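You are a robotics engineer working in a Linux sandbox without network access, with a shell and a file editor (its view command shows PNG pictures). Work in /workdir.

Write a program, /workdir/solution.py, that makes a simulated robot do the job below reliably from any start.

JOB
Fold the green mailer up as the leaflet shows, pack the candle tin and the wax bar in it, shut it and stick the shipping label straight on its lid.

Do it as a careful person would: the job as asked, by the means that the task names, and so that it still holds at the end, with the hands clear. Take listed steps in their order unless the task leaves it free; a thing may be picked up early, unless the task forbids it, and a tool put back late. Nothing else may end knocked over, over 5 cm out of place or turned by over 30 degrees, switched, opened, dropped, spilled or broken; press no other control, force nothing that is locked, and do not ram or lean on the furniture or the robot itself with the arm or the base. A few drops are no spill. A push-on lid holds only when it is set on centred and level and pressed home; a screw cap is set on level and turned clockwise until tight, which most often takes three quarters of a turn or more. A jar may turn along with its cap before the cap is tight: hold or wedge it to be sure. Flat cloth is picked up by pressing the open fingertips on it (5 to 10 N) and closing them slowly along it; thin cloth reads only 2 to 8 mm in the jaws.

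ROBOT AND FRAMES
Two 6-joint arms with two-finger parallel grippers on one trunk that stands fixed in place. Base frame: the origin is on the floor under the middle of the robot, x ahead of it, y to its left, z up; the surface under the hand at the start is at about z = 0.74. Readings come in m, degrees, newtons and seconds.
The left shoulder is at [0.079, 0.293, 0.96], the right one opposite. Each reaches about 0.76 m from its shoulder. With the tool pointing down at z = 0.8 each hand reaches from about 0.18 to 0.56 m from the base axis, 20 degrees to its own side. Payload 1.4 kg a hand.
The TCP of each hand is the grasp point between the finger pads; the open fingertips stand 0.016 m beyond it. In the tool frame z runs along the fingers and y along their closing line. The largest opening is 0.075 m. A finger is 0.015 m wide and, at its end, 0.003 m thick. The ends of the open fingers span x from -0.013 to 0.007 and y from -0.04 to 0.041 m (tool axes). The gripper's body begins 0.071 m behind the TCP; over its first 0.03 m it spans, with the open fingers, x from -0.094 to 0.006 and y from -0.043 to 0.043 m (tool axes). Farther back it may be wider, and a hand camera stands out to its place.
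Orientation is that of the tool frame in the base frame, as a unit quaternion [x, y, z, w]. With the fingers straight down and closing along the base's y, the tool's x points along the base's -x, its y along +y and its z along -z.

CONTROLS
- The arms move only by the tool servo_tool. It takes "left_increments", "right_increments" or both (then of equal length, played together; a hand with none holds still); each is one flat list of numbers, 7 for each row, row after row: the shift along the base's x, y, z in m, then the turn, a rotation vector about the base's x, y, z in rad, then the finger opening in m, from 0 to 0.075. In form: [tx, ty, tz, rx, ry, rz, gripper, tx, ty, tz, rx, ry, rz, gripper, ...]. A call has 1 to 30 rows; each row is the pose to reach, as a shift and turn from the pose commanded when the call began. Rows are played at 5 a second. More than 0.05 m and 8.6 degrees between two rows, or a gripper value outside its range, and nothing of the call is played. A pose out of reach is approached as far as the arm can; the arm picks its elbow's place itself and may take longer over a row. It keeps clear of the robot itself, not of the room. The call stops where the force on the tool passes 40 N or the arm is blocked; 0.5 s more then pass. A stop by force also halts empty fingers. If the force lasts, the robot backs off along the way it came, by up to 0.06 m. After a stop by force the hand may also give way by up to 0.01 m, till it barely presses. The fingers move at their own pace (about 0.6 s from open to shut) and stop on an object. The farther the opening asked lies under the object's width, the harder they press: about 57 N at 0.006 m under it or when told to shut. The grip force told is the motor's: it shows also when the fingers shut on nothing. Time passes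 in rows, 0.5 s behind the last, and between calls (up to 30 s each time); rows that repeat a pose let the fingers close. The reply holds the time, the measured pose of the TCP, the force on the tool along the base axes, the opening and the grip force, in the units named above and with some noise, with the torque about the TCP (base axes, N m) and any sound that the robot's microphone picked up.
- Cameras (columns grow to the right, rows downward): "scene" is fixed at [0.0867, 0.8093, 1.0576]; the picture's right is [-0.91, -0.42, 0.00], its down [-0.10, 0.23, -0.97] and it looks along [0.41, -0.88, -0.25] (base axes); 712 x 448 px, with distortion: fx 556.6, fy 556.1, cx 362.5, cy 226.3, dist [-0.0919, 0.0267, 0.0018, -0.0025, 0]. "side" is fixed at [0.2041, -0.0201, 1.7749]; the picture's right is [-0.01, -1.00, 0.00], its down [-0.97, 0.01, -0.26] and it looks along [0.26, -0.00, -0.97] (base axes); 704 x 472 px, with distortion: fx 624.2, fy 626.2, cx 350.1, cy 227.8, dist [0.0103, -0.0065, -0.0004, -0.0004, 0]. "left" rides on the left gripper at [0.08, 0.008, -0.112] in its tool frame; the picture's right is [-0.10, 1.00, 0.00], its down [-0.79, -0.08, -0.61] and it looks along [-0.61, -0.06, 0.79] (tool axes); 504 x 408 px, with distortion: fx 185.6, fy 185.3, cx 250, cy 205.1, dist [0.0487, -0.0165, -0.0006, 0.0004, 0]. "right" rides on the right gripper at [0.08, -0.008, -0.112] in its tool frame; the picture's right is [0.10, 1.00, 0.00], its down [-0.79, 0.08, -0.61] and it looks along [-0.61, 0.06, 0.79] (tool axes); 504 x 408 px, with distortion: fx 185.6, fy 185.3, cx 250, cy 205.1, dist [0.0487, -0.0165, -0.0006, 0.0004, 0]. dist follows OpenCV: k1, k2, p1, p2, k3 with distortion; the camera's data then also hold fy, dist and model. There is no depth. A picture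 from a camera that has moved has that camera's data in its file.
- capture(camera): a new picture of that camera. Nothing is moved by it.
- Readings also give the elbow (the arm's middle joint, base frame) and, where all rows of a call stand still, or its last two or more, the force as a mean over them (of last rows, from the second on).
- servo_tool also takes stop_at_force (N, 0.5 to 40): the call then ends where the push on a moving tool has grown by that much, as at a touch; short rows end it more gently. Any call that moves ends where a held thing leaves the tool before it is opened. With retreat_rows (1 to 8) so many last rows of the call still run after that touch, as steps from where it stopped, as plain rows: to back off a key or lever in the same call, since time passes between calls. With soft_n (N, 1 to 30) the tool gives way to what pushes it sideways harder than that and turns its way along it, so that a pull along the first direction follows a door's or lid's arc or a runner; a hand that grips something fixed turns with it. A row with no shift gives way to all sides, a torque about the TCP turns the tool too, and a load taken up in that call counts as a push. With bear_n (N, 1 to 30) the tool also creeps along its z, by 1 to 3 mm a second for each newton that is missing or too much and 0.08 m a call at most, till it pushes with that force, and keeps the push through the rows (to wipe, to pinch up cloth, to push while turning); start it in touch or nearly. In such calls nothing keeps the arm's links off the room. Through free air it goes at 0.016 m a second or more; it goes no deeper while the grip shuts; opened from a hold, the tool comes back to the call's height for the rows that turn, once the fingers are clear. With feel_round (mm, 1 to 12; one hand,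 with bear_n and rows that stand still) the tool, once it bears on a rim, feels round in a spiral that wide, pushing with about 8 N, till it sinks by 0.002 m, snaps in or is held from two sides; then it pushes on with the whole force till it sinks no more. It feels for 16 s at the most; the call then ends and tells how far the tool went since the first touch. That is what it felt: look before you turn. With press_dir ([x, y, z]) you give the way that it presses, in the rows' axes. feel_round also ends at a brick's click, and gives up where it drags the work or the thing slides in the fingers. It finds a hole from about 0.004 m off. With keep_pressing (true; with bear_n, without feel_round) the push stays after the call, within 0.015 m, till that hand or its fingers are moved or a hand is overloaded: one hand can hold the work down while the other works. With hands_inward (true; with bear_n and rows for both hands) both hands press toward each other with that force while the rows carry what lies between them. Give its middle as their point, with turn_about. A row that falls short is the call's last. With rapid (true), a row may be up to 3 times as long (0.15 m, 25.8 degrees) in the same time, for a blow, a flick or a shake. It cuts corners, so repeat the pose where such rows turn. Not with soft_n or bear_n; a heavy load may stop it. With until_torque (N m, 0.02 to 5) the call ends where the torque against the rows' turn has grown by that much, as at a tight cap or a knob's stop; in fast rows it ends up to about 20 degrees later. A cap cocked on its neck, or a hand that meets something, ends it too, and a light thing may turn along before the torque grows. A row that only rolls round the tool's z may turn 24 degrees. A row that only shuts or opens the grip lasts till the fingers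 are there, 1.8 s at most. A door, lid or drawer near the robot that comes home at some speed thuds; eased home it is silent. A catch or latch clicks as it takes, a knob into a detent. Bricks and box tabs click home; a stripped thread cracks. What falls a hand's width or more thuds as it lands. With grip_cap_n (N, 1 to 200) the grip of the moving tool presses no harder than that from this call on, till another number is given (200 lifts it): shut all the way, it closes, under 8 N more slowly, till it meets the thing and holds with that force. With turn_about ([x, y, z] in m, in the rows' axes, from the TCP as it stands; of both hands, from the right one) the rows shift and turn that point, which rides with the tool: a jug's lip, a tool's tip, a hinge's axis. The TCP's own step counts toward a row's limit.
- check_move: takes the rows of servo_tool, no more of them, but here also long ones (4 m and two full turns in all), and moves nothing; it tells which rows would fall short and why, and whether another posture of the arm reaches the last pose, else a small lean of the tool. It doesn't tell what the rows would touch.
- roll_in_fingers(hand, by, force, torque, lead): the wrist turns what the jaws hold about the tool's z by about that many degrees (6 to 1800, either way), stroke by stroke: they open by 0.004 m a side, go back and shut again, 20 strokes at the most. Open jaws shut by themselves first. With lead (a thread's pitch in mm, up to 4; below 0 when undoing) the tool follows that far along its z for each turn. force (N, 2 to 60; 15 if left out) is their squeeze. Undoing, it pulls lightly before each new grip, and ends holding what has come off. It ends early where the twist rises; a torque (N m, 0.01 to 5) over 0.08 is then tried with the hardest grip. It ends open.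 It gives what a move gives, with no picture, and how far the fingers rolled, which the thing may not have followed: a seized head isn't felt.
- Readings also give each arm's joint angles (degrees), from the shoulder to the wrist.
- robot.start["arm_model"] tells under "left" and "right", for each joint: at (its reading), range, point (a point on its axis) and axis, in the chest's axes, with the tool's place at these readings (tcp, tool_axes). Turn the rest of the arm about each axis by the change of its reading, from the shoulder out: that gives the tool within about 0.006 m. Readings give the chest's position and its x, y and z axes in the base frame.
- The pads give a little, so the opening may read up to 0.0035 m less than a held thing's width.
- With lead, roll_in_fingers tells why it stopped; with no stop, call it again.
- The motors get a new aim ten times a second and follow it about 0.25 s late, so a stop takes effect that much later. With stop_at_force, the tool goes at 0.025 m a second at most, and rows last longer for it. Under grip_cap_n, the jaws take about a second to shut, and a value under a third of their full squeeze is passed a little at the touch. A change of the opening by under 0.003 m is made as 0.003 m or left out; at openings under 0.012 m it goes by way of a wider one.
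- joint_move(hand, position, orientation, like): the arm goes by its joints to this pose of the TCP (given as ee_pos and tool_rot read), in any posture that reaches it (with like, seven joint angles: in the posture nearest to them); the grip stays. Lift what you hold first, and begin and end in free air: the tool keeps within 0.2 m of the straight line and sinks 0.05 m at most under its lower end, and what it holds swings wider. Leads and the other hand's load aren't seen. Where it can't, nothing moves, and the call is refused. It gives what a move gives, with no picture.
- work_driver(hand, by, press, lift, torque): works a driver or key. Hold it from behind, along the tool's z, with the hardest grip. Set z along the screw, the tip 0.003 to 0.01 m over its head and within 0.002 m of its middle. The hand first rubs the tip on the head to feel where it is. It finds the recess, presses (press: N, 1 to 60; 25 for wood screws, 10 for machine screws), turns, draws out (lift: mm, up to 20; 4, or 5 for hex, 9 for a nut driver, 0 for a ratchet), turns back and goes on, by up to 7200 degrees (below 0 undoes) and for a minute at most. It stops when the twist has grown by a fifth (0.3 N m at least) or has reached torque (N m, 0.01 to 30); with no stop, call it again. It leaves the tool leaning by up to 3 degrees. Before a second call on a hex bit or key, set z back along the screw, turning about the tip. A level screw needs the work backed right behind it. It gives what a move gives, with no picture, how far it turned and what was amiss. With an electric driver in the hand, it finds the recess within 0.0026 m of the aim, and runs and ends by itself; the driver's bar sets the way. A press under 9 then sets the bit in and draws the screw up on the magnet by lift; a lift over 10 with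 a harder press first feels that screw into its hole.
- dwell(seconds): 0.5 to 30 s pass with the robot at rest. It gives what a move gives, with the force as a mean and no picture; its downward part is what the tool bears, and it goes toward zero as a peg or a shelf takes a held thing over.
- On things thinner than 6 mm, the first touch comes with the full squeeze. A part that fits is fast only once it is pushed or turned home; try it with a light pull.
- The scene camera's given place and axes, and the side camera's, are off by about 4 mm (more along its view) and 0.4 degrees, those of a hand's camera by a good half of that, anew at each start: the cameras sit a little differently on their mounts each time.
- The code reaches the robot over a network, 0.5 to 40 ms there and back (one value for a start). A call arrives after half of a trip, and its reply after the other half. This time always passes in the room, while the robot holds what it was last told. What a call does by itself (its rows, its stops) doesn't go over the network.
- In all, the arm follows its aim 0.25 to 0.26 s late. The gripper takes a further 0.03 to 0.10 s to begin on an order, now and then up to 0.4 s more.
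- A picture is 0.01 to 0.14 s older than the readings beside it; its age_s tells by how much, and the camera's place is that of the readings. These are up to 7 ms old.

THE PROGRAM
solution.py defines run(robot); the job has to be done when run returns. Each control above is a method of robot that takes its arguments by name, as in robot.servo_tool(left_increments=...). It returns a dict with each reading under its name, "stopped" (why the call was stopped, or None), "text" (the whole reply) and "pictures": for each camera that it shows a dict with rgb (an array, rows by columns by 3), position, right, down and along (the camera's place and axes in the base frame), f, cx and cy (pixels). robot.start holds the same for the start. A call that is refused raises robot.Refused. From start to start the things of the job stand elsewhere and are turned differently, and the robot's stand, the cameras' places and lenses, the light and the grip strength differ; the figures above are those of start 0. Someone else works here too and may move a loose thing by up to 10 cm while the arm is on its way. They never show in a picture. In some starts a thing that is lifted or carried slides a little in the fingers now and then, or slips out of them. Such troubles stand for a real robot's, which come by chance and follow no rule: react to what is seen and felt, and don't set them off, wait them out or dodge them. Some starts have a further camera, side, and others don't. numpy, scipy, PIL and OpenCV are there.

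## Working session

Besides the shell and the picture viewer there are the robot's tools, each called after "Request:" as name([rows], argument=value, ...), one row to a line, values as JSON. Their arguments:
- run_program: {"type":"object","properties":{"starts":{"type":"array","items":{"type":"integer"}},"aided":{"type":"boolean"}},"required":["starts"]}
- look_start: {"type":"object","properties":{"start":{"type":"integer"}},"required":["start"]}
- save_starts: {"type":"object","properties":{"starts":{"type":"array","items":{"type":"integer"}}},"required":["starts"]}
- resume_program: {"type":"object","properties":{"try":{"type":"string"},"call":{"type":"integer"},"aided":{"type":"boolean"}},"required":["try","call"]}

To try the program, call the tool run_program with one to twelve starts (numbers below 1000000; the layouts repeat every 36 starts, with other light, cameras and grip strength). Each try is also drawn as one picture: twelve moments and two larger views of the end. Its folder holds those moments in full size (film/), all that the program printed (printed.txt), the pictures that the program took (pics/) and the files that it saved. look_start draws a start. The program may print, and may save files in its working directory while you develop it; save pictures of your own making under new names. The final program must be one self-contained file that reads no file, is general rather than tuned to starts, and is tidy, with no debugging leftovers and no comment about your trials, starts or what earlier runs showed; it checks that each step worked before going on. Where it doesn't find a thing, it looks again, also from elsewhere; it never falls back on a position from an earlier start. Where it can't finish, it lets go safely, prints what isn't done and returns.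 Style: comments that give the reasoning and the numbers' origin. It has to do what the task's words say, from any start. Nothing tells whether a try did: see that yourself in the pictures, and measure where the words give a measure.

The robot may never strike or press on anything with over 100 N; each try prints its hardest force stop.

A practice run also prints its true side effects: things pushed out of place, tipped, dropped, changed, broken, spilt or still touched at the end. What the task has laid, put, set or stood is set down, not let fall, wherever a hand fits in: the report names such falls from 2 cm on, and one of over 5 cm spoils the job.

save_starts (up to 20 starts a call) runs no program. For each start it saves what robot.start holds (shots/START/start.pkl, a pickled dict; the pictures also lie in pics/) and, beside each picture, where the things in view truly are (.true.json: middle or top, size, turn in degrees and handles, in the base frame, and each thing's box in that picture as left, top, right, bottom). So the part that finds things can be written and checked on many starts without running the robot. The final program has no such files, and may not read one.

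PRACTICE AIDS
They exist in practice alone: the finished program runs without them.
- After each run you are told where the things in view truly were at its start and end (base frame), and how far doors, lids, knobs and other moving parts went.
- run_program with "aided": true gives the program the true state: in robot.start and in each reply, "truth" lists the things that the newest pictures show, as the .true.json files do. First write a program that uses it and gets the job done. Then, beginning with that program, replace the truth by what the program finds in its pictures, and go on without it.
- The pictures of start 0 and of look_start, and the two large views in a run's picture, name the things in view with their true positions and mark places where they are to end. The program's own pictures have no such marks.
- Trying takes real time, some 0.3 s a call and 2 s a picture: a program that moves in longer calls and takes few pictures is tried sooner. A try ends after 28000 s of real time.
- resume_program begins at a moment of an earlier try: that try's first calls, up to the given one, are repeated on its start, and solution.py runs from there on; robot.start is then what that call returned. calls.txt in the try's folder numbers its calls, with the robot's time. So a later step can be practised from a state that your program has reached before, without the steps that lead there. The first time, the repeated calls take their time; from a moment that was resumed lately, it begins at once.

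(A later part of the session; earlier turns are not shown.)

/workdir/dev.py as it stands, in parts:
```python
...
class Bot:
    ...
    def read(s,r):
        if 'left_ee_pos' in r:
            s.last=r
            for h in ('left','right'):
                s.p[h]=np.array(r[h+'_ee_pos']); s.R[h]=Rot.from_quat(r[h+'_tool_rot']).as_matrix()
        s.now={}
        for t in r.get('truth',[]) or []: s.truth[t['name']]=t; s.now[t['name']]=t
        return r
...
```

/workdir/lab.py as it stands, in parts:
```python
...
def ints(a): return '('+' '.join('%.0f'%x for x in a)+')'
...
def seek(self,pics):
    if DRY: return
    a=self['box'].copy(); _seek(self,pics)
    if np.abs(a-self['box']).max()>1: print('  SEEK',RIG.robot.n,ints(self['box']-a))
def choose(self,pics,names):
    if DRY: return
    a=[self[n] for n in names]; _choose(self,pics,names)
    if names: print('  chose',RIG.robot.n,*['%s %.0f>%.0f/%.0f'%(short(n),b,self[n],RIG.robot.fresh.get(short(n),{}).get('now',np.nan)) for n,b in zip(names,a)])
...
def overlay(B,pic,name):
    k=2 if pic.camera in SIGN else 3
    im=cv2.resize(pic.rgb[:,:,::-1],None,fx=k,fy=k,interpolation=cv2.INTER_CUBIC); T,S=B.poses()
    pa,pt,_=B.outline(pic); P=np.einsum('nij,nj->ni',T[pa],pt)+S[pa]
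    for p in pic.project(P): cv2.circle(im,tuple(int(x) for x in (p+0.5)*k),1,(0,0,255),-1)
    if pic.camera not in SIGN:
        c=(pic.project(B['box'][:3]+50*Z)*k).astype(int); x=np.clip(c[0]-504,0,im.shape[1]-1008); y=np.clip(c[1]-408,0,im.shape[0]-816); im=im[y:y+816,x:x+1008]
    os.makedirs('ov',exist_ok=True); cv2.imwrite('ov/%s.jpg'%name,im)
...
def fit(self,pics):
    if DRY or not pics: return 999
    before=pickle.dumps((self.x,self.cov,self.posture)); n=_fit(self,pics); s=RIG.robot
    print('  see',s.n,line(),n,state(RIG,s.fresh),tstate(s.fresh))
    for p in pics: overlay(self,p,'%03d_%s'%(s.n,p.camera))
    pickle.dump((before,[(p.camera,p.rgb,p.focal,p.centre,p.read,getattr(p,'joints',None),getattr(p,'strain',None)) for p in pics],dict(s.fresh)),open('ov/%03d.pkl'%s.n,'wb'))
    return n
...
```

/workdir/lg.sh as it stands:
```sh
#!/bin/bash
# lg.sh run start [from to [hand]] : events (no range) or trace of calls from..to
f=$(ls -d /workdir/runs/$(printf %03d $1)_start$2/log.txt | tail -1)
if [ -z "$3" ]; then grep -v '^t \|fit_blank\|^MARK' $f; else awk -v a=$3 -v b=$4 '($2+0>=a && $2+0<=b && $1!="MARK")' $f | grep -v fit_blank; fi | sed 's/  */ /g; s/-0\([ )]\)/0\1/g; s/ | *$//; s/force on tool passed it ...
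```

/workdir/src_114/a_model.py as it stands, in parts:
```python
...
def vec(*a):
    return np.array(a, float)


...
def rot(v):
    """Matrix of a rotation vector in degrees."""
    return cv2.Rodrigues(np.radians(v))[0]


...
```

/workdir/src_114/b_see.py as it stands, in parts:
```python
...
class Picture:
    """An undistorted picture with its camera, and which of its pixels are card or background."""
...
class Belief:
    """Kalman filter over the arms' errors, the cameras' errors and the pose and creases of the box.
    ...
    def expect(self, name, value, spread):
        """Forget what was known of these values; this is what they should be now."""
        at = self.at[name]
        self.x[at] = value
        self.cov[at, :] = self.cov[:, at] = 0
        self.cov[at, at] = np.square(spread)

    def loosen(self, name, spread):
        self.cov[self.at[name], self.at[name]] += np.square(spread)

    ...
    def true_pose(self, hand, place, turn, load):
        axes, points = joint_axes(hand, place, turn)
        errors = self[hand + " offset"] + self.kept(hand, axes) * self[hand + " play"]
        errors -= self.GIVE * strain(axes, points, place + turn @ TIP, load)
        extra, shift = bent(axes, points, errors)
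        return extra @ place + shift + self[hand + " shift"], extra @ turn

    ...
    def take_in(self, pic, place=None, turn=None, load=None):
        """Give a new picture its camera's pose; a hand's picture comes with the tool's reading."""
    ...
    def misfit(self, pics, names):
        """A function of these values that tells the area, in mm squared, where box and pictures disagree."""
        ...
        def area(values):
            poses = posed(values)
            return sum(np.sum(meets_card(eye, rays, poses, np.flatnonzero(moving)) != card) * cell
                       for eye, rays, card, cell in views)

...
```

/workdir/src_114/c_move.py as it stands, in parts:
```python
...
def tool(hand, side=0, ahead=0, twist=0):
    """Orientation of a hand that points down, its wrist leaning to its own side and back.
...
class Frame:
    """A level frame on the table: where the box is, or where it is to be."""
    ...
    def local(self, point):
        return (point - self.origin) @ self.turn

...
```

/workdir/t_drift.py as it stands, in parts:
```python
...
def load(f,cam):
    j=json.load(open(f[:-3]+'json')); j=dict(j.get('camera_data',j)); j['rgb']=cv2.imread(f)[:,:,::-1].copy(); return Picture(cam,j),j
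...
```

```bash
cd /workdir && cat lab.py | head -120; grep MARK runs/117_start2021/log.txt | sed -n 17,21p | cut -c1-200; sed -n 153,165p src/b_see.py; sed -n 68,152p src/b_see.py
```

```text
"""development wrapper: builds the sources, logs, keeps pictures"""
import glob,sys,pickle,os,re
for _f in sorted(glob.glob('/workdir/src/*.py')): exec(compile(open(_f).read(),_f,'exec'))
np.set_printoptions(precision=1,suppress=True,linewidth=200)
DRY=False; TRUTH={}; RIG=None
SH={'green mailer ':'','left':'L','right':'R',' front ear':'fe',' back ear':'be',' inner wall':'in',' outer wall':'out',' wall top':'top',' lid wing':'wing','front wall':'F','back wall':'B','tuck flap':'tuck',' inner':'in',' outer':'out',' top':'top',' wing':'wing','front':'F','back':'B'}
def short(n):
    for k,v in SH.items(): n=n.replace(k,v)
    return n
LONG={short(n):n for n in PANEL}
def ints(a): return '('+' '.join('%.0f'%x for x in a)+')'
LAST={}
def boxof(m): return vec(*(1000*vec(*m['centre'])-[0,0,741.5]),m['tilt'],(m['yaw']+270)%360-180)
def state(rig,now):
    B=rig.belief; o=[]
    for s,n in list(LONG.items())[1:]:
        t=now.get(s,{}).get('now'); e=B[n]
        if t is not None and abs(t-e)>4: o.append('%s=%.0f/%.0f'%(s,e,t)+('?' if B.spread(n)>3 else ''))
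    m=now.get('green mailer'); b=B['box']
    return ' '.join(o)+(' box'+ints(b-[0,0,TABLE,0,0,0]) if not m else ' err'+ints([*(b[:3]-[0,0,TABLE]-boxof(m)[:3]),b[3],b[4],b[5]-boxof(m)[4]]))
def tstate(now,force=()):
    o=[]
    for s,t in now.items():
        if 'now' in t and abs(t['now']-LAST.get(s,0))>(1.5 if s not in force else -1): o.append('%s=%.0f'%(s,t['now'])); LAST[s]=t['now']
    m=now.get('green mailer')
    if m and np.abs(boxof(m)-LAST.get('box',0)).max()>2.1: LAST['box']=boxof(m); o.append(ints(boxof(m)))
    for n in ('candle tin','wax bar'):
        if m and n in now:
            b=boxof(m); p=(rot(-b[4]*Z)@(1000*vec(*now[n]['centre'])-[b[0],b[1],743]))
            if abs(p[1])<90 and np.abs(p[:2]-LAST.get(n,0)).max()>2.5: LAST[n]=p[:2]; o.append(n[:3]+ints(p[:2]))
    t=now.get('shipping label')
    if t:
        p=np.r_[1000*vec(*t['centre'])-[0,0,740],t['yaw']+90,t['tilt'],1000*np.diff(t['foot_top_z'])]
        if 'label' in LAST and np.abs(p-LAST['label']).max()>1.1:
            b=LAST.get('box',np.zeros(5)); q=p.copy()
            if np.linalg.norm(p[:2]-b[:2])<120: q[:2]=(rot(-b[4]*Z)@np.r_[p[:2]-b[:2],0])[:2]; q[3]-=b[4]
            o.append('lab'+ints(q)); LAST['label']=p
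        LAST.setdefault('label',p)
    return ' '.join(o)
_seek=Belief.seek; _choose=Belief.choose
def seek(self,pics):
    if DRY: return
    a=self['box'].copy(); _seek(self,pics)
    if np.abs(a-self['box']).max()>1: print('  SEEK',RIG.robot.n,ints(self['box']-a))
def choose(self,pics,names):
    if DRY: return
    a=[self[n] for n in names]; _choose(self,pics,names)
    if names: print('  chose',RIG.robot.n,*['%s %.0f>%.0f/%.0f'%(short(n),b,self[n],RIG.robot.fresh.get(short(n),{}).get('now',np.nan)) for n,b in zip(names,a)])
Belief.seek=seek; Belief.choose=choose
def line():
    f=sys._getframe()
    while f and ('c_move' in f.f_code.co_filename or 'lab.py' in f.f_code.co_filename or 'dry.py' in f.f_code.co_filename or f.f_code.co_name in('servo_tool','attempt') or f.f_code.co_filename=='<string>'): f=f.f_back
    return '%s:%d'%(f.f_code.co_name,f.f_lineno) if f else ''
def overlay(B,pic,name):
    k=2 if pic.camera in SIGN else 3
    im=cv2.resize(pic.rgb[:,:,::-1],None,fx=k,fy=k,interpolation=cv2.INTER_CUBIC); T,S=B.poses()
    pa,pt,_=B.outline(pic); P=np.einsum('nij,nj->ni',T[pa],pt)+S[pa]
    for p in pic.project(P): cv2.circle(im,tuple(int(x) for x in (p+0.5)*k),1,(0,0,255),-1)
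    if pic.camera not in SIGN:
        c=(pic.project(B['box'][:3]+50*Z)*k).astype(int); x=np.clip(c[0]-504,0,im.shape[1]-1008); y=np.clip(c[1]-408,0,im.shape[0]-816); im=im[y:y+816,x:x+1008]
    os.makedirs('ov',exist_ok=True); cv2.imwrite('ov/%s.jpg'%name,im)
class Spy:
    def __init__(s,robot): s.r=robot; s.start=robot.start; s.Refused=robot.Refused; s.n=0; s.now={}; s.fresh={}
    def __getattr__(s,name):
        def call(**kw):
            r=getattr(s.r,name)(**kw); s.n+=1
            if r.get('truth'):
                s.now={short(t['name']):t for t in r['truth']}; TRUTH.update(s.now); s.fresh.update(s.now)
            if name!='capture':
                s.fresh=dict(s.now)
                ex={k:v for k,v in r.items() if not k.startswith(('chest','truth','pictures','text','time','stopped','stops so')) and not k.endswith(('_ee_pos','_tool_rot','force','_torque','_gap','angles','_elbow','z of')) and v}
                if ex: print('  EXTRA',s.n,line(),str(ex)[:170])
                if r['stopped']: print('  STOP',s.n,line(),r['stopped'][17:75].replace('the ',''))
            return r
        return call
_fit=Belief.fit
def fit(self,pics):
    if DRY or not pics: return 999
    before=pickle.dumps((self.x,self.cov,self.posture)); n=_fit(self,pics); s=RIG.robot
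    print('  see',s.n,line(),n,state(RIG,s.fresh),tstate(s.fresh))
    for p in pics: overlay(self,p,'%03d_%s'%(s.n,p.camera))
    pickle.dump((before,[(p.camera,p.rgb,p.focal,p.centre,p.read,getattr(p,'joints',None),getattr(p,'strain',None)) for p in pics],dict(s.fresh)),open('ov/%03d.pkl'%s.n,'wb'))
    return n
Belief.fit=fit
def st(tag,*hands,only=None):
    r=RIG; f=r.box(); o=[]
    for h in hands: o.append('%s%s lag%s F%s g%.0f/%.0fN'%(h[0],ints(f.local(r.point(h))),ints(r.goal[h].place-r.read[h][0]),ints(r.force[h]),r.width[h],r.reply[h+'_grip_force']))
    print(tag,r.robot.n,*o,'|',tstate(r.robot.now))
def snap(*cams):
    """pictures that are only looked at"""
    if DRY: return
    for c in cams or RIG.fixed:
        p=Picture(c,RIG.robot.capture(camera=c)['pictures'][c])
        if c in SIGN: p.joints=joint_axes(c,*RIG.read[c]); p.strain=strain(*p.joints,RIG.read[c][0],RIG.goal[c].load)
        p.turn,p.eye=RIG.belief.camera_pose(p,RIG.belief.x); overlay(RIG.belief,p,'%03d_%s'%(RIG.robot.n,c))
    print('  snap',RIG.robot.n,tstate(RIG.robot.fresh))
def mark():
    """state for resuming after the last call"""
    if not DRY: pickle.dump({k:v for k,v in RIG.__dict__.items() if k not in('robot','reply')},open('mark%03d.pkl'%RIG.robot.n,'wb')); print('MARK',RIG.robot.n,line())
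def begin(robot,resume=None,cls=None):
    global RIG
    cls=cls or globals().get('Job',Rig)
    if not DRY: sys.stdout=open('log.txt','w',buffering=1)
    spy=Spy(robot)
    if resume:
        RIG=cls.__new__(cls); RIG.__dict__.update(pickle.load(open(glob.glob('/workdir/runs/%03d_start%d/mark%03d.pkl'%resume)[0],'rb'))); RIG.robot=spy; spy.n=resume[2]
        RIG.__dict__.setdefault('clicked',False); RIG.__dict__.setdefault('trim',{h:np.zeros(6) for h in SIGN})
        if DRY: robot.st={h:(RIG.aim[h][0]/1000,RIG.aim[h][1],RIG.aim[h][2]/1000) for h in SIGN}
    else: RIG=cls(spy)
    return RIG
VERB=set()
def tline(*hands):
    r=RIG; f=r.box(); who=line()
    if not DRY and who.split(':')[0] in VERB: print(' t',r.robot.n,*['%s%s F%s'%(h[0],ints(f.local(r.point(h))),ints(r.force[h])) for h in hands],tstate(r.robot.now))
def true_spot(name,yaw=None):
    from laymap import truth
    os.chdir('/workdir'); t=TRUTH.get(name) or truth(26)[name]; os.chdir(HERE)
    return Frame(1000*t['centre'][0],1000*t['centre'][1],t['yaw'] if yaw is None else yaw)
HERE=os.getcwd()
def things():
MARK 411 fold:456
MARK 455 pack_one:53
MARK 497 pack_one:53
MARK 563 crease_wings:148
MARK 586 crease_tuck:74
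    def take_in(self, pic, place=None, turn=None, load=None):
        """Give a new picture its camera's pose; a hand's picture comes with the tool's reading."""
        if pic.camera in SIGN:
            pic.joints = joint_axes(pic.camera, place, turn)
            pic.strain = strain(*pic.joints, place + turn @ TIP, load)
            kept, at = self.kept(pic.camera, pic.joints[0]), self.at[pic.camera + " play"]
            self.x[at] *= kept
            self.cov[at, :] *= kept
            self.cov[:, at] *= kept
            self.loosen(pic.camera + " play", self.PLAY * np.sqrt(1 - kept ** 2))
            self.posture[pic.camera] = pic.joints[0]
        pic.turn, pic.eye = self.camera_pose(pic, self.x)

class Belief:
    """Kalman filter over the arms' errors, the cameras' errors and the pose and creases of the box.

    The tool lies up to 12 mm and 6 degrees from where it is read.  Most of that is a constant
    offset of each joint and a shift of the whole arm, which nearly cancel at the fingertips in the
    rest posture; the rest ("play") changes with the posture.  All are learnt by fitting the
    outline of the card, which is known to a fraction of a mm, in every picture.
    """
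    OFFSET = vec(0.8, 0.8, 1.2, 2.5, 2.5, 2.5)
    PLAY = vec(0.15, 0.2, 0.25, 0.5, 0.5, 0.5)
    MOUNT = vec(1.2, 1.2, 3, 0.2, 0.2, 0.2)
    GIVE = 0.2  # the gears give by this share of the motors' lag, which no reading shows
    STAND = vec(4, 4, 7, 0.35, 0.35, 0.35)

    def __init__(self, rest):
        spreads = {"box": vec(8, 8, 0.3, 0.2, 0.2, 3), "creases": np.full(len(PANELS) - 1, 0.3),
                   "scene": self.STAND, "side": self.STAND}
        for hand in SIGN:
            spreads.update({hand: self.MOUNT, hand + " offset": self.OFFSET, hand + " play": self.PLAY,
                            hand + " shift": vec(5, 5, 5)})
        ends = np.cumsum([len(s) for s in spreads.values()])
        self.at = {name: np.arange(end - len(s), end) for (name, s), end in zip(spreads.items(), ends)}
        self.at.update(zip(list(PANEL)[1:], self.at["creases"]))
        self.at.update(zip(("x", "y", "z", "roll", "pitch", "yaw"), self.at["box"]))
        self.x = np.zeros(ends[-1])
        self.cov = np.diag(np.concatenate(list(spreads.values())) ** 2)
        for hand, (place, turn) in rest.items():
            axes, points = joint_axes(hand, place, turn)
            tie = np.eye(len(self.x))
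            tie[np.ix_(self.at[hand + " shift"], self.at[hand + " offset"])] = (
                np.radians(np.cross(axes, points - place)).T)
            self.cov = tie @ self.cov @ tie.T
        self.x[self.at["z"]] = TABLE
        self.posture = {hand: np.zeros((6, 3)) for hand in SIGN}

    def __getitem__(self, name):
        return self.x[self.at[name]]

    def spread(self, name):
        return np.sqrt(np.diag(self.cov))[self.at[name]]

    def expect(self, name, value, spread):
        """Forget what was known of these values; this is what they should be now."""
        at = self.at[name]
        self.x[at] = value
        self.cov[at, :] = self.cov[:, at] = 0
        self.cov[at, at] = np.square(spread)

    def loosen(self, name, spread):
        self.cov[self.at[name], self.at[name]] += np.square(spread)

    def kept(self, hand, axes):
        """Share of the play last seen that still holds in another posture."""
        return 0.9 * np.exp(-np.sum((axes - self.posture[hand]) ** 2))

    def true_pose(self, hand, place, turn, load):
        axes, points = joint_axes(hand, place, turn)
        errors = self[hand + " offset"] + self.kept(hand, axes) * self[hand + " play"]
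        errors -= self.GIVE * strain(axes, points, place + turn @ TIP, load)
        extra, shift = bent(axes, points, errors)
        return extra @ place + shift + self[hand + " shift"], extra @ turn

    def read_pose(self, hand, place, turn, load):
        """What the arm has to read for its tool to be truly at this pose."""
        aim, aim_turn = place, turn
        for _ in range(3):
            got, got_turn = self.true_pose(hand, aim, aim_turn, load)
            aim_turn = turn @ got_turn.T @ aim_turn
            aim = aim + place - got
        return aim, aim_turn

    def poses(self, x=None):
        x = self.x if x is None else x
        return panel_poses(x[self.at["box"]], x[self.at["creases"]])

    def camera_pose(self, pic, x):
        turn, eye = pic.read
        mount = x[self.at[pic.camera]]
        turn, eye = turn @ rot(mount[3:]), eye + turn @ mount[:3]
        if pic.camera in SIGN:
            errors = x[self.at[pic.camera + " offset"]] + x[self.at[pic.camera + " play"]]
            extra, shift = bent(*pic.joints, errors - self.GIVE * pic.strain)
            turn, eye = extra @ turn, extra @ eye + shift + x[self.at[pic.camera + " shift"]]
        return turn, eye
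```

```bash
cd /workdir && ls runs/114_start2021/pics/*.png | xargs -n1 basename | awk -F_ '$1>=480 && $1<=548' | tr '\n' ' '; echo; sed -n 13,66p src/b_see.py; grep -n "def picture" -A12 src/c_move.py; sed -n 1,200p src/f_pack.py | grep -n "def pack\b" -B30 -A14 | cut -d- -f2- | tail -60; python3 -c "
import json;print(json.load(open('runs/114_start2021/pics/530_left.json')))"; tr '\n' ' ' < runs/115_start2021/printed.txt | cut -c1-400; cat runs/116_start2021/solution.py
```

```text
483_left.png 484_scene.png 485_side.png 487_left.png 488_scene.png 489_side.png 492_left.png 503_left.png 504_scene.png 505_side.png 524_left.png 525_scene.png 526_side.png 530_left.png 531_scene.png 532_side.png 545_left.png 546_right.png 547_scene.png 548_side.png 
class Picture:
    """An undistorted picture with its camera, and which of its pixels are card or background."""

    def __init__(self, camera, data):
        self.camera = camera
        self.focal = vec(data["f"], data.get("fy", data["f"]))
        self.centre = vec(data["cx"], data["cy"])
        lens = np.vstack([np.c_[np.diag(self.focal), self.centre], Z])
        self.rgb = cv2.undistort(np.ascontiguousarray(data["rgb"]), lens,
                                 vec(*data.get("dist", [0] * 5)))
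        axes = np.array([data["right"], data["down"], data["along"]], float).T
        self.read = Rotation.from_matrix(axes).as_matrix(), 1000 * vec(*data["position"])
        self.turn, self.eye = self.read
        smooth = cv2.GaussianBlur(self.rgb.astype(np.float32), (0, 0), 0.6)
        self.bright = smooth.mean(-1)
        # The card scores about +0.3 and the table -0.25; the black hands could hide either.
        self.green = (smooth[..., 1] - smooth[..., 0]) / (self.bright + 10)
        self.card = self.green > 0.13
        self.bare = (self.green < -0.15) | ((self.green < 0.02) & (self.bright > 90))
        self.bare &= self.bright > 22

    def project(self, points, pose=None):
        turn, eye = pose or (self.turn, self.eye)
        local = (points - eye) @ turn
        return local[..., :2] / np.maximum(local[..., 2:], 1e-3) * self.focal + self.centre

    def rays(self, pixels):
        flat = (pixels - self.centre) / self.focal
        return np.concatenate([flat, np.ones_like(flat[..., :1])], -1) @ self.turn.T

    @staticmethod
    def sample(image, pixels):
        return map_coordinates(image.astype(np.float32), [pixels[..., 1], pixels[..., 0]], order=1)

    @cached_property
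    def colours(self):
        """How much each pixel looks like each stuff, from 0 to 1.

        Colours are taken relative to the table's wood, which evens out the cameras' exposure and
        cast.  The limits lie between the values measured on the things themselves.
        """
        red, green, blue = np.log(cv2.split(cv2.GaussianBlur(self.rgb + np.float32(6), (0, 0), 0.6)))
        maps = red - blue, green - (red + blue) / 2, (red + green + blue) / 3
        table = self.project(level_grid(np.arange(350, 750, 8), np.arange(-450, 500, 8), TABLE))
        warm, tint, light = seen = np.array([self.sample(m, table).ravel() for m in maps])
        wood = np.c_[(0.52, 0.08, 5.0), seen[:, (warm > 0.27) & (tint < 0.2) & (light > 3.9)]]
        wood = np.median(wood, 1)
        warm, tint, light = maps[0] / wood[0], maps[1] - wood[1], maps[2] - wood[2]
        white = ramp(warm, 0.8, 0.55) * ramp(light, 0.05, 0.3) * ramp(abs(tint), 0.2, 0.14)
        wood = ramp(warm, 0.55, 0.75) * ramp(warm, 1.5, 1.3) * ramp(abs(tint), 0.12, 0.07) * ramp(light, -1.1, -0.8)
        return {"white": white, "dull": 1 - white, "wood": wood, "ground": np.maximum(wood, self.card),
                "gold": ramp(warm, 1.15, 1.5), "purple": ramp(tint, -0.13, -0.22),
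                "grey": ramp(warm, 0.6, 0.4) * ramp(light, 0.1, 0)}

222:    def picture(self, camera):
223-        pic = Picture(camera, self.robot.capture(camera=camera)["pictures"][camera])
224-        if camera in SIGN:
225-            self.belief.take_in(pic, *self.read[camera], self.goal[camera].load)
226-        else:
227-            self.belief.take_in(pic)
228-        return pic
229-
230-    def look(self, *cameras, slid=0.0, doubt=()):
231-        """Fit the box in new pictures.
232-
233-        It may have slid by so many mm since the last ones, or been moved if no hand holds it, and
234-        the creases in doubt may be at any angle.

    def lies_inside(self, thing):
        """The front wall hides half of a thing, and the rest is in the shade, so only its own colour counts.

        Inside, the tin shows 1000 mm squared of gold (the card's cut edges 300), the wax 500 of purple.
        """
        self.move({L: [self.at_thing(self.box().shifted(-15), 115, 60)]})
        pic = self.look(L, *self.fixed, slid=5)[0]
        colour, least = ("gold", 600) if thing == TIN else ("purple", 150)
        inside = self.box().place(level_grid(np.arange(-40, 41), np.arange(-75, 76), TOP[thing]))
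        print('  inside', thing, pic.sample(pic.colours[colour], pic.project(inside)).sum().round())  #dbg
        return pic.sample(pic.colours[colour], pic.project(inside)).sum() > least

    def pack_one(self, thing, v):
        if L in self.holds or not self.lies_inside(thing):
            if L not in self.holds:
                self.put_back()
                self.pick(thing)
            self.put_in(thing, v)
            require(self.lies_inside(thing), f"the {thing} is not seen in the box")
        self.spots[thing] = self.box()
        mark()  #dbg

    def lift_clear(self):
        """After a mishap in packing: lift the thing if the hand still has it, else take the hand away."""
        if self.holds.get(L) in WIDTH and self.has(self.holds[L]):
            self.nudge(L, (TABLE + 125 - self.point(L)[2]) * Z)
        else:
            self.retire(L)

62:    def pack(self):
        for thing, v in ((TIN, -28), (WAX, 35)):
            attempt(lambda: self.pack_one(thing, v), self.lift_clear, 5)
{'position': [0.4326, 0.2315, 1.03], 'right': [0.8913, -0.1547, 0.4264], 'down': [-0.4535, -0.3123, 0.8348], 'along': [0.0041, -0.9373, -0.3485], 'f': 185.6, 'cx': 250.0, 'cy': 205.1, 'fy': 185.3, 'dist': [0.0487, -0.0165, -0.0006, 0.0004, 0], 'model': 'radial', 'age_s': 0.041}
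time: 585.9 left_ee_pos: [0.4345, 0.104, 0.9776] left_tool_rot: [0.729, 0.602, -0.071, 0.318] left_force: [3.2, -0.9, 0.9] left_torque: [0.01, 0.07, -0.02] left_finger_gap: 0.0563 left_grip_force: 0.1 left_joint angles: [24.1, 8.1, 0.0, 102.1, 38.5, 67.2, -70. 
def run(robot):
    s=robot.start
    print(s['text'][:230].replace('\n',' '))
    robot.capture(camera='scene')
```

```bash
cd /workdir && cat > t_replay.py <<'E'
"""replay the failed try's last looks offline"""
from lab import *
import lab, json, copy
Belief.seek,Belief.choose,Belief.fit=lab._seek,lab._choose,lab._fit
P='runs/114_start2021/pics/'
def load(n,cam):
    f=P+'%03d_%s.png'%(n,cam); j=json.load(open(f[:-3]+'json')); j['rgb']=cv2.imread(f)[:,:,::-1].copy(); return Picture(cam,j)
p=load(530,L); T=Rotation.from_quat([0.729,0.602,-0.071,0.318]).as_matrix(); tp=vec(434.5,104,977.6)
MT,ME=T.T@p.read[0],T.T@(p.read[1]-tp)
for M in (411,497):
    B=pickle.load(open('runs/117_start2021/mark%03d.pkl'%M,'rb'))['belief']
    print('mark',M,'box',ints(B['box']),'lid %.0f tuck %.0f'%(B['lid'],B['tuck']))
    for n in (483,487,503,524,530):
        pics=[load(n,L),load(n+1,'scene'),load(n+2,'side')]
        t=pics[0].read[0]@MT.T; pl=pics[0].read[1]-t@ME
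        if n==530: B.loosen('lid',4); B.loosen('tuck',4)
        s=15 if n==483 else 5; B.loosen('box',vec(s,s,0,0,0,s/3))
        B.take_in(pics[0],pl,t,0*Z); [B.take_in(q) for q in pics[1:]]
        a=B['box'].copy(); B.seek(pics); d=B['box']-a; k=B.fit(pics)
        f=Frame(B['x'],B['y'],B['yaw']); tr=B.true_pose(L,pl,t,0*Z)[0]
        print(n,k,'seek',ints(d),'box',ints(B['box']),'lid %.0f tuck %.0f'%(B['lid'],B['tuck']),'tcp in box',ints(f.local(tr)),'true-read',ints(tr-pl),'off',B['left offset'])
    if M==497:
        for q in pics: overlay(B,q,'rp_'+q.camera)
        t=Rotation.from_quat([0.724,0.623,-0.118,0.271]).as_matrix(); print('grasp tcp in box',ints(f.local(B.true_pose(L,vec(421.7,104.3,909.2),t,0*Z)[0])))
        lid,tuck=B['lid'],B['tuck']; print('flap point',ints(vec(45,15,64.5)+rot(-lid*Y)@(89.5*Z+rot(-tuck*Y)@Z*22)))
E
python3 t_replay.py; grep -n "hold_tuck" runs/117_start2021/log.txt | head; python3 - <<'E'
import cv2,numpy as np
a=[cv2.resize(cv2.imread('/workdir/ov/rp_%s.jpg'%c),(630,510)) for c in('left','scene')]
cv2.imwrite('/workdir/v/a.png',np.hstack(a))
E
```

```text
mark 411 box (421 64 740 -0 -0 -3) lid 15 tuck 0
483 293 seek (0 0 0 0 0 0) box (429 68 740 -0 -0 -4) lid 15 tuck -0 tcp in box (-34 4 126) true-read (-4 -9 1) off [ 0.1  0.3 -0.  -2.6 -0.6  1.5]
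487 300 seek (0 0 0 0 0 0) box (429 69 740 -0 -0 -4) lid 15 tuck -0 tcp in box (-27 1 128) true-read (-4 -10 2) off [ 0.   0.3 -0.  -2.6 -0.6  1.4]
503 324 seek (0 0 0 0 0 0) box (428 68 739 -0 -0 -3) lid 15 tuck -0 tcp in box (-25 35 130) true-read (-4 -10 3) off [-0.   0.2  0.  -2.7 -0.6  1.4]
524 328 seek (0 0 0 0 0 0) box (434 69 739 -0 -0 -5) lid 16 tuck -0 tcp in box (-28 -4 129) true-read (-4 -10 3) off [-0.   0.2  0.1 -2.7 -0.6  1.4]
530 401 seek (0 0 0 0 0 0) box (434 69 739 -0 -0 -5) lid 11 tuck -0 tcp in box (-5 25 241) true-read (-4 -10 3) off [-0.1  0.1  0.1 -2.5 -0.6  1.4]
mark 497 box (439 65 739 -0 -0 -4) lid 16 tuck -0
483 317 seek (0 0 0 0 0 0) box (428 68 739 -0 -0 -4) lid 16 tuck -0 tcp in box (-34 4 126) true-read (-5 -9 2) off [-0.   0.2  0.2 -2.6 -0.6  1.6]
487 329 seek (0 0 0 0 0 0) box (428 68 739 -0 -0 -4) lid 16 tuck -0 tcp in box (-27 1 128) true-read (-5 -10 2) off [-0.1  0.2  0.2 -2.6 -0.6  1.6]
503 354 seek (0 0 0 0 0 0) box (428 68 739 -0 -0 -3) lid 16 tuck -0 tcp in box (-25 35 129) true-read (-4 -9 3) off [-0.1  0.2  0.2 -2.7 -0.6  1.6]
524 335 seek (0 0 0 0 0 0) box (433 69 739 -0 -0 -5) lid 16 tuck -0 tcp in box (-29 -4 129) true-read (-4 -10 3) off [-0.1  0.2  0.3 -2.7 -0.6  1.6]
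530 409 seek (0 0 0 0 0 0) box (433 69 739 -0 0 -5) lid 12 tuck -0 tcp in box (-5 25 241) true-read (-4 -10 3) off [-0.1  0.1  0.2 -2.5 -0.6  1.6]
grasp tcp in box (-18 24 172)
flap point (22 15 174)
486:t 500 hold_tuck:40 L(-10 12 228)~(8 -1 4)F(3 -1 0)g56 | 
487:  see 503 hold_tuck:43 400  err(0 -3 -1 -0 -0 -1) 
488:t 504 hold_tuck:44 L(22 11 228)~(-5 1 -5)F(-2 1 -2)g56 | 
489:t 505 hold_tuck:44 L(19 12 195)~(-3 -1 -1)F(-4 1 -3)g56 | 
490:t 506 hold_tuck:44 L(22 12 174)~(-3 -2 -2)F(-6 2 -1)g56 | 
491:t 507 hold_tuck:44 L(19 12 171)~(-1 -2 0)F(0 -1 1)g38 | 
492:t 508 hold_tuck:45 L(19 12 171)~(-1 -2 0)F(1 -0 1)g2 | tuck=0 lid=14
493:t 509 hold_tuck:47 L(29 12 174)~(-13 1 2)F(-3 0 2)g2 | tuck=-6 lid=11 (470 66 0 0 -3) can(8 -29)
517:t 532 hold_tuck:40 R(31 -16 242)~(-0 -5 -3)F(-5 -3 -3)g56 | 
518:  see 535 hold_tuck:43 387  err(0 -3 -0 -0 -0 -0) 
```

View /workdir/v/a.png

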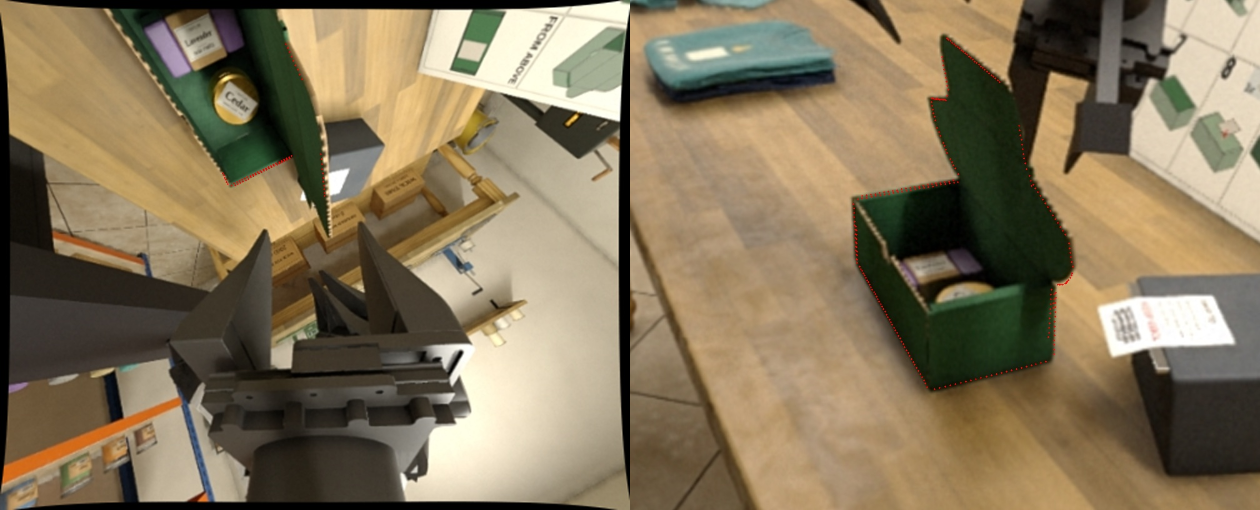

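```bash
cd /workdir && sed -n 478,485p runs/117_start2021/log.txt | cut -c1-170; sed -n 494,497p runs/117_start2021/log.txt | cut -c1-170; grep -n "^def tool" -A10 src/*.py | cut -d- -f3-; cat >> t_replay.py <<'E'
for q in ([0.729,0.602,-0.071,0.318],[0.724,0.623,-0.118,0.271]):
    t=Rotation.from_quat(q).as_matrix(); tt=B.true_pose(L,vec(428,104,940),t,0*Z)[1]
    errs=[(np.degrees(Rotation.from_matrix((rot(f.yaw*Z)@tool(L,32,a,90)).T@tt).magnitude()),a) for a in range(-20,80)]
    print('lean',min(errs))
names=("x","y","yaw"); area=B.misfit(pics,names); s=vec(*(B[n] for n in names))
print([int(area(s+vec(d,0,0))) for d in range(-60,61,10)])
E
python3 t_replay.py | tail -3; grep -n "def track" -A32 src/c_move.py | cut -d- -f2-
```

```text
t 492 put_in:31 L(-8 28 71)~(-3 2 1)F(0 1 -2)g47 | 
t 493 put_in:31 L(-20 28 115)~(-4 3 1)F(-0 -0 -3)g47 | 
t 494 lies_inside:38 L(-22 -7 117)~(-1 2 -2)F(-2 3 1)g60 | 
  see 497 lies_inside:39 336 lid=16/11 err(0 -4 -1 -0 -0 -1) 
  inside wax bar 635.0
MARK 497 pack_one:53
t 498 close:181 L(-26 29 179)~(-3 1 1)F(-0 -0 -1)g42 | 
t 499 crease_wings:140 R(-0 -174 200)~(-2 1 -0)F(-5 -0 -1)g20 | 
t 510 crease_wing:16 l(26 12 174)~(-8 0 2)F(-4 1 0)g2 R(47 -169 114)~(3 4 1)F(-6 -0 1)g20 | tuck=-8 (467 67 -0 0 -3)
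t 511 crease_wing:17 l(26 10 174)~(-6 -4 2)F(0 4 5)g2 R(50 -138 110)~(5 14 6)F(-6 -8 0)g20 | (466 73 0 0 -3)
t 512 crease_wing:17 l(25 10 174)~(-6 -4 2)F(-1 4 4)g2 R(55 -118 120)~(1 4 1)F(-5 -2 1)g20 | 
t 513 crease_wing:18 l(26 10 174)~(-4 -2 2)F(-2 1 5)g2 R(40 -119 116)~(-2 2 1)F(7 -1 -2)g20 | tuck=-10 Rwing=14 (463 72 -0 0 -4)
src/c_move.py:10:def tool(hand, side=0, ahead=0, twist=0):
    """Orientation of a hand that points down, its wrist leaning to its own side and back.

    With twist 0 the jaws close along v and the fingers' broad backs face the lid; with twist 90
    they close along u and the backs face the other hand.
    """
    s = SIGN[hand]
    return rot(-ahead * Y) @ rot(-s * side * X) @ rot(-s * twist * Z) @ np.diag([-1.0, 1, -1])


class Frame:
lean (np.float64(1.0367659785968888), 24)
lean (np.float64(1.111085327287908), 16)
[130284, 118866, 105875, 91296, 74349, 52741, 37545, 53894, 69819, 84180, 96167, 104808, 112373]
170:    def track(self, ways, gain=0.6, **options):
        """Like move, but each waypoint makes up for part of the lag at the one before.

        Friction and weight leave the tool up to 10 mm behind.  Only for light pushes.
        """
        for step in zip(*ways.values()):
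            aims = {hand: self.as_read(hand, way) for hand, way in zip(ways, step)}
            self.play({hand: [aim._replace(place=aim.place + self.trim[hand][:3],
                                           turn=rot(self.trim[hand][3:]) @ aim.turn)]
                       for hand, aim in aims.items()}, **options)
            for hand, aim in aims.items():
                self.trim[hand] = (self.trim[hand] + gain * self.lag(hand, aim)).clip(-MOST_TRIM, MOST_TRIM)

    def settle(self, goals, rounds=2):
        """Go to these poses in free air, and make up for the lag."""
        self.track({hand: [way] * (1 + rounds) for hand, way in goals.items()}, 0.8)

    def press(self, hand, force, step=1.5, most=21):
        """Lower a hand in small steps till it touches, then press down with this force."""
        for _ in range(int(most / step)):
            self.nudge(hand, -step * Z)
            if self.force[hand][2] > 6.5:  # going down through free air reads 2 to 4 N
                place, turn = self.read[hand]
                return self.play({hand: [Way(place, turn, self.goal[hand].gap, -force * Z)]})
        raise Trouble(f"the {hand} hand found nothing to press on")

    def slide(self, ways, force):
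        """Take pressing fingertips along level ways, as read, so that they keep reading this force."""
        trim = {hand: np.zeros(3) for hand in ways}
        for step in zip(*ways.values()):
            self.play({hand: [way._replace(place=way.place + trim[hand])] for hand, way in zip(ways, step)}, 10)
            for hand, way in zip(ways, step):
                lag, rise = way.place - self.read[hand][0], np.clip((self.force[hand][2] - force) / 8, -1.5, 2)
```

```bash
cd /workdir && cat > t_replay2.py <<'E'
"""can the last look go astray from a slightly different belief?"""
from lab import *
import lab, json, copy
from multiprocessing import Pool
Belief.seek,Belief.choose,Belief.fit=lab._seek,lab._choose,lab._fit
P='runs/114_start2021/pics/'
def load(n,cam):
    f=P+'%03d_%s.png'%(n,cam); j=json.load(open(f[:-3]+'json')); j['rgb']=cv2.imread(f)[:,:,::-1].copy(); return Picture(cam,j)
p=load(530,L); T=Rotation.from_quat([0.729,0.602,-0.071,0.318]).as_matrix(); tp=vec(434.5,104,977.6)
MT,ME=T.T@p.read[0],T.T@(p.read[1]-tp)
def look(B,n,s,doubt=()):
    pics=[load(n,L),load(n+1,'scene'),load(n+2,'side')]
    t=pics[0].read[0]@MT.T; pl=pics[0].read[1]-t@ME
    B.loosen('box',vec(s,s,0,0,0,s/3)); B.take_in(pics[0],pl,t,0*Z); [B.take_in(q) for q in pics[1:]]
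    if doubt: B.choose(pics,doubt)
    return B.fit(pics)
B0=pickle.load(open('runs/117_start2021/mark411.pkl','rb'))['belief']
look(B0,503,15); look(B0,524,5)
def one(a):
    B=copy.deepcopy(B0); B.expect('lid',a[0],a[2]); B.expect('tuck',a[1],a[2]); k=look(B,530,3)
    o='%s -> %d lid %.0f tuck %.0f'%(a,k,B['lid'],B['tuck'])
    if abs(B['lid']-11)>4: k=look(B,530,3,['lid','tuck']); o+=' | again %d lid %.0f tuck %.0f'%(k,B['lid'],B['tuck'])
    return o
with Pool(4) as pool: print(*pool.map(one,[(l,t,4.1) for l in(8,16,20,24,28,32,36) for t in(-20,-8,0)]),sep='\n')
E
python3 t_replay2.py; grep -n -E "\((4[0-9][0-9]) [0-9]+ -?[0-9] [0-9]+ -?[0-9]+\)" runs/117_start2021/log.txt | awk -F: '$1>380 && $1<495' | sed -E 's/^([0-9]+):.*(see|t) ([0-9]+) ([a-z_]+).*(\(4[0-9][0-9] [^)]*\)).*/\3 \4 \5/' | tail -6
```

```text
(8, -20, 4.1) -> 385 lid 12 tuck -1
(8, -8, 4.1) -> 385 lid 11 tuck -0
(8, 0, 4.1) -> 380 lid 11 tuck 0
(16, -20, 4.1) -> 392 lid 12 tuck -1
(16, -8, 4.1) -> 384 lid 11 tuck -1
(16, 0, 4.1) -> 384 lid 11 tuck 0
(20, -20, 4.1) -> 391 lid 12 tuck -2
(20, -8, 4.1) -> 385 lid 12 tuck -1
(20, 0, 4.1) -> 385 lid 11 tuck -0
(24, -20, 4.1) -> 392 lid 12 tuck -2
(24, -8, 4.1) -> 384 lid 12 tuck -1
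(24, 0, 4.1) -> 387 lid 11 tuck -0
(28, -20, 4.1) -> 394 lid 12 tuck -2
(28, -8, 4.1) -> 385 lid 12 tuck -1
(28, 0, 4.1) -> 191 lid 28 tuck 0 | again 384 lid 11 tuck -0
(32, -20, 4.1) -> 393 lid 12 tuck -2
(32, -8, 4.1) -> 210 lid 32 tuck -8 | again 381 lid 13 tuck -1
(32, 0, 4.1) -> 206 lid 32 tuck 0 | again 381 lid 13 tuck -1
(36, -20, 4.1) -> 221 lid 35 tuck -20 | again 387 lid 13 tuck -2
(36, -8, 4.1) -> 184 lid 36 tuck -8 | again 365 lid 12 tuck -0
(36, 0, 4.1) -> 197 lid 36 tuck 0 | again 370 lid 12 tuck 0
449 put_in (430 68 0 0 -2)
476 put_in (432 68 2 3 -3)
481 put_in (436 70 0 0 -4)
491 put_in (439 69 0 0 -3)
509 hold_tuck (470 66 0 0 -3)
510 crease_wing (467 67 -0 0 -3)
```

```bash
cd /workdir && cat > solution.py <<'E'
def run(robot):
    s=robot.start
    print(s['left_ee_pos'],s['left_tool_rot'],s['left_force'])
E
sed -n 120,150p lab.py | grep -n "def tline" -A8 | cut -c1-220; grep -n "def move" -A22 src/c_move.py | cut -d- -f2-; grep -n "def box" -A12 src/c_move.py | cut -d- -f2-; grep -n "def as_read" -A14 src/c_move.py | cut -d- -f2-
```

```text
153:    def move(self, ways, **options):
        """Take the hands through these true waypoints: {hand: [Way, ...]}."""
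        self.play({hand: [self.as_read(hand, way) for way in ways[hand]] for hand in ways}, **options)
        for hand in ways:
            free = hand not in self.holds and not self.goal[hand].load.any()
            self.trim[hand] = (0.7 * free * self.lag(hand, self.goal[hand])).clip(-MOST_TRIM, MOST_TRIM)

    def nudge(self, hand, shift=0.0, **changes):
        """Go on from the last waypoint by this shift, or with another gap or load."""
        goal = self.goal[hand]
        self.play({hand: [goal._replace(place=goal.place + shift, **changes)]})

    def shut(self, hand, force):
        """Only shut the fingers; such a row lasts till they have stopped."""
        self.goal[hand] = self.goal[hand]._replace(gap=0)
        self.send({hand: [(*self.aim[hand][:2], 0)]}, {"grip_cap_n": force})

    def track(self, ways, gain=0.6, **options):
        """Like move, but each waypoint makes up for part of the lag at the one before.

        Friction and weight leave the tool up to 10 mm behind.  Only for light pushes.
        """
        for step in zip(*ways.values()):
73:    def box(self):
        return Frame(self.belief["x"], self.belief["y"], self.belief["yaw"])

    def play(self, ways, step=30.0, **options):
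        """Take the hands through these waypoints, as read, together."""
        rows, legs = {hand: [self.aim[hand]] for hand in ways}, []
        for leg, goals in enumerate(zip(*ways.values())):
            self.goal.update(zip(ways, goals))
            moves = {}
            for hand, goal in zip(ways, goals):
                place, turn = overshot(hand, goal.place, goal.turn, goal.load)
                if hand not in self.holds:
                    place, turn = in_reach(hand, place, turn)
147:    def as_read(self, hand, way):
        return Way(*self.belief.read_pose(hand, way.place, way.turn, way.load), way.gap, way.load)

    def lag(self, hand, aim):
        return np.r_[aim.place - self.read[hand][0], rotvec(aim.turn @ self.read[hand][1].T)]

    def move(self, ways, **options):
        """Take the hands through these true waypoints: {hand: [Way, ...]}."""
        self.play({hand: [self.as_read(hand, way) for way in ways[hand]] for hand in ways}, **options)
        for hand in ways:
            free = hand not in self.holds and not self.goal[hand].load.any()
            self.trim[hand] = (0.7 * free * self.lag(hand, self.goal[hand])).clip(-MOST_TRIM, MOST_TRIM)

    def nudge(self, hand, shift=0.0, **changes):
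        """Go on from the last waypoint by this shift, or with another gap or load."""
```

Request:
resume_program(try="114_start2021", call=496)

```text
start 2021: the program ran to its end; ended at 593 s after 0 calls; force stops 0; side effects: none; picture: runs/118_start2021/film.png
truly, at the start (base frame, m): green mailer middle [0.376, 0.122, 0.741], turned -66.0 degrees; candle tin middle [0.327, 0.472, 0.75], turned -60.0 degrees; green mailer inside top [0.38, 0.124, 0.743], turned -66.0 degrees; wax bar middle [0.517, 0.379, 0.749], turned -30.0 degrees; shipping label middle [0.504, -0.11, 0.815], turned -114.0 degrees; green mailer right front ear middle [0.35, -0.009, 0.741], turned to -0.0 degrees (shut 90.0, open 0.0); green mailer front wall middle [0.305, 0.091, 0.741], turned to 0.0 degrees (shut 90.0, open 0.0); green mailer right outer wall middle [0.426, 0.007, 0.741], turned to -0.0 degrees (shut 90.0, open 0.0); green mailer right wall top middle [0.44, -0.025, 0.741], turned to -0.0 degrees (shut 90.0, open 0.0); green mailer right inner wall middle [0.453, -0.056, 0.741], turned to -0.0 degrees (shut 90.0, open 0.0); green mailer left front ear middle [0.262, 0.193, 0.741], turned to -0.0 degrees (shut 90.0, open 0.0); folded teal t-shirt middle [0.442, 0.685, 0.771], turned -89.0 degrees; green mailer right back ear middle [0.49, 0.052, 0.741], turned to 0.0 degrees (shut 90.0, open 0.0); green mailer back wall middle [0.448, 0.153, 0.741], turned to -0.0 degrees (shut 90.0, open 0.0); folded blue t-shirt middle [0.445, 0.689, 0.75], turned -91.0 degrees; green mailer left outer wall middle [0.326, 0.237, 0.741], turned to -0.0 degrees (shut 90.0, open 0.0)
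truly, at the end (base frame, m): green mailer middle [0.433, 0.072, 0.741], turned -95.0 degrees; candle tin middle [0.44, 0.044, 0.753], turned -63.0 degrees; green mailer inside top [0.437, 0.072, 0.743], turned -95.0 degrees; wax bar middle [0.436, 0.107, 0.752], turned -3.0 degrees; shipping label middle [0.504, -0.11, 0.813], turned -114.0 degrees; green mailer tuck flap middle [0.462, 0.07, 0.921], turned to 0.6 degrees (shut 90.0, open 0.0); green mailer lid middle [0.473, 0.069, 0.849], turned to 9.4 degrees (shut 90.0, open 0.0); green mailer right lid wing middle [0.465, -0.035, 0.848], turned to 1.1 degrees (shut 90.0, open 0.0); green mailer left lid wing middle [0.481, 0.174, 0.848], turned to 1.3 degrees (shut 90.0, open 0.0); green mailer left wall top middle [0.44, 0.162, 0.804], turned to 94.3 degrees (shut 90.0, open 0.0); green mailer right wall top middle [0.426, -0.018, 0.805], turned to 77.6 degrees (shut 90.0, open 0.0); green mailer front wall middle [0.387, 0.076, 0.773], turned to 90.5 degrees (shut 90.0, open 0.0); green mailer left inner wall middle [0.44, 0.158, 0.773], turned to 85.0 degrees (shut 90.0, open 0.0); green mailer left front ear middle [0.414, 0.164, 0.771], turned to 89.4 degrees (shut 90.0, open 0.0); green mailer left outer wall middle [0.441, 0.166, 0.773], turned to 89.6 degrees (shut 90.0, open 0.0); green mailer right outer wall middle [0.426, -0.021, 0.773], turned to 89.7 degrees (shut 90.0, open 0.0)
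truly, parts that move: green mailer right front ear turns from 90 (shut) to 0 (open) degrees: -0 at the start, -0 to -0 on the way, -0 at the end; green mailer front wall turns from 90 (shut) to 0 (open) degrees: 0 at the start, 0 to 90.5 on the way, 90.5 at the end; green mailer right outer wall turns from 90 (shut) to 0 (open) degrees: -0 at the start, -0 to 89.7 on the way, 89.7 at the end; green mailer right wall top turns from 90 (shut) to 0 (open) degrees: -0 at the start, -0 to 77.6 on the way, 77.6 at the end; green mailer right inner wall turns from 90 (shut) to 0 (open) degrees: -0 at the start, -0 to 101.6 on the way, 101.6 at the end; green mailer left front ear turns from 90 (shut) to 0 (open) degrees: -0 at the start, -0 to 89.4 on the way, 89.4 at the end; green mailer right back ear turns from 90 (shut) to 0 (open) degrees: 0 at the start, 0 to 0 on the way, 0 at the end; green mailer back wall turns from 90 (shut) to 0 (open) degrees: -0 at the start, -0 to 89.3 on the way, 89.3 at the end
[0.4111, 0.1068, 0.9562] [0.731, 0.592, -0.041, 0.338] [2.9, -0.7, 0.9]
```

```bash
cd /workdir && cp sol_114.py solution.py && python3 - <<'E'
s=open('t_replay2.py').read()
s=s[:s.index('def one')]+'''def one(i):
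    g=np.random.default_rng(i); B=copy.deepcopy(B0); B.x+=2.5*g.multivariate_normal(0*B.x,B.cov)
    a=(g.uniform(6,17),g.uniform(-3,3),g.choice([4.1,6,10,20]))
    B.expect('lid',a[0],a[2]); B.expect('tuck',a[1],a[2]); k=look(B,530,3)
    o='%s -> %d lid %.0f tuck %.0f'%(ints(a),k,B['lid'],B['tuck'])
    if abs(B['lid']-11)>4: k=look(B,530,3,['lid','tuck']); return o+' | again %d lid %.0f tuck %.0f'%(k,B['lid'],B['tuck'])
with Pool(4) as pool: r=pool.map(one,range(240)); print(len(r),*[x for x in r if x][:14],sep='\\n')
'''
open('t_replay3.py','w').write(s)
E
time python3 t_replay3.py; grep -n '"lid"\|"tuck"' src/e_fold.py src/f_pack.py src/c_move.py src/d_layout.py | cut -c1-170
```

```text
240
(10 2 10) -> 394 lid 16 tuck -2 | again 396 lid 16 tuck -2
(11 3 20) -> 352 lid 6 tuck 4 | again 373 lid 7 tuck 3
(8 2 20) -> 337 lid 6 tuck 5 | again 338 lid 6 tuck 4
(7 2 20) -> 356 lid 6 tuck 3 | again 356 lid 6 tuck 3
src/e_fold.py:40:        self.belief.loosen("lid", 1.5)
src/e_fold.py:220:        self.belief.loosen("lid", 5)
src/e_fold.py:400:        self.belief.expect("lid", 0, 4)
src/e_fold.py:401:        self.follow(R, *self.fixed, doubt=["back", "lid"])
real	2m4.905s
user	4m6.191s
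sys	0m0.923s
```

```bash
cd /workdir && grep -n "def rebase" -A16 lab.py | cut -c1-230; cat > /tmp/e.py <<'E'
from sub import *
import inspect,sub as m
print(inspect.getsource(m))
E
PYTHONPATH=/workdir python3 /tmp/e.py; grep -h -o -E "lies_inside:[0-9]+ [0-9]+ lid=[0-9]+/[0-9]+" runs/1[01]*/log.txt runs/09*/log.txt 2>/dev/null | grep -o -E "lid=[0-9]+" | sort | uniq -c | tr '\n' ' '; cat ev.sh lr.sh
```

```text
def sub(p,*pairs):
    p='/workdir/src/'+p if '/' not in p and p[1]=='_' else p
    s=open(p).read()
    for a,b in zip(pairs[::2],pairs[1::2]):
        assert s.count(a)==1,(p,a,s.count(a)); s=s.replace(a,b)
    open(p,'w').write(s)
def cut(p,a,b,new):
    p='/workdir/src/'+p; s=open(p).read(); assert s.count(a)==1,(a,s.count(a)); i=s.index(a); j=s.index(b,i+1) if b else len(s)
    open(p,'w').write(s[:i]+new+s[j:])

      1 lid=1       4 lid=10       4 lid=13       2 lid=15       1 lid=16       4 lid=6       1 lid=7       2 lid=8       1 lid=9 #!/bin/bash
# ev.sh run : failures of each start
for d in /workdir/runs/$(printf %03d $1)_start*; do echo "== ${d##*start}"; grep -h "FAILED\|TROUBLE\|CRASH\|^END\|STOP\|SEEK\|stuck\|Not done" $d/log.txt | sed 's/  */ /g; s/force on tool passed its limit at/F/; s/the //g' | cut -c1-${CUT:-105}; done
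#!/bin/bash
# lr.sh run start from to : trace without the idle hand
CUT=400 /workdir/lg.sh $@ | sed -E 's/ [lr]\([^)]*\)~\([^)]*\)F\([^)]*\)g[0-9]+//; s/out of reach, approached as far as the arm can//' | cut -c1-${W:-110}
```

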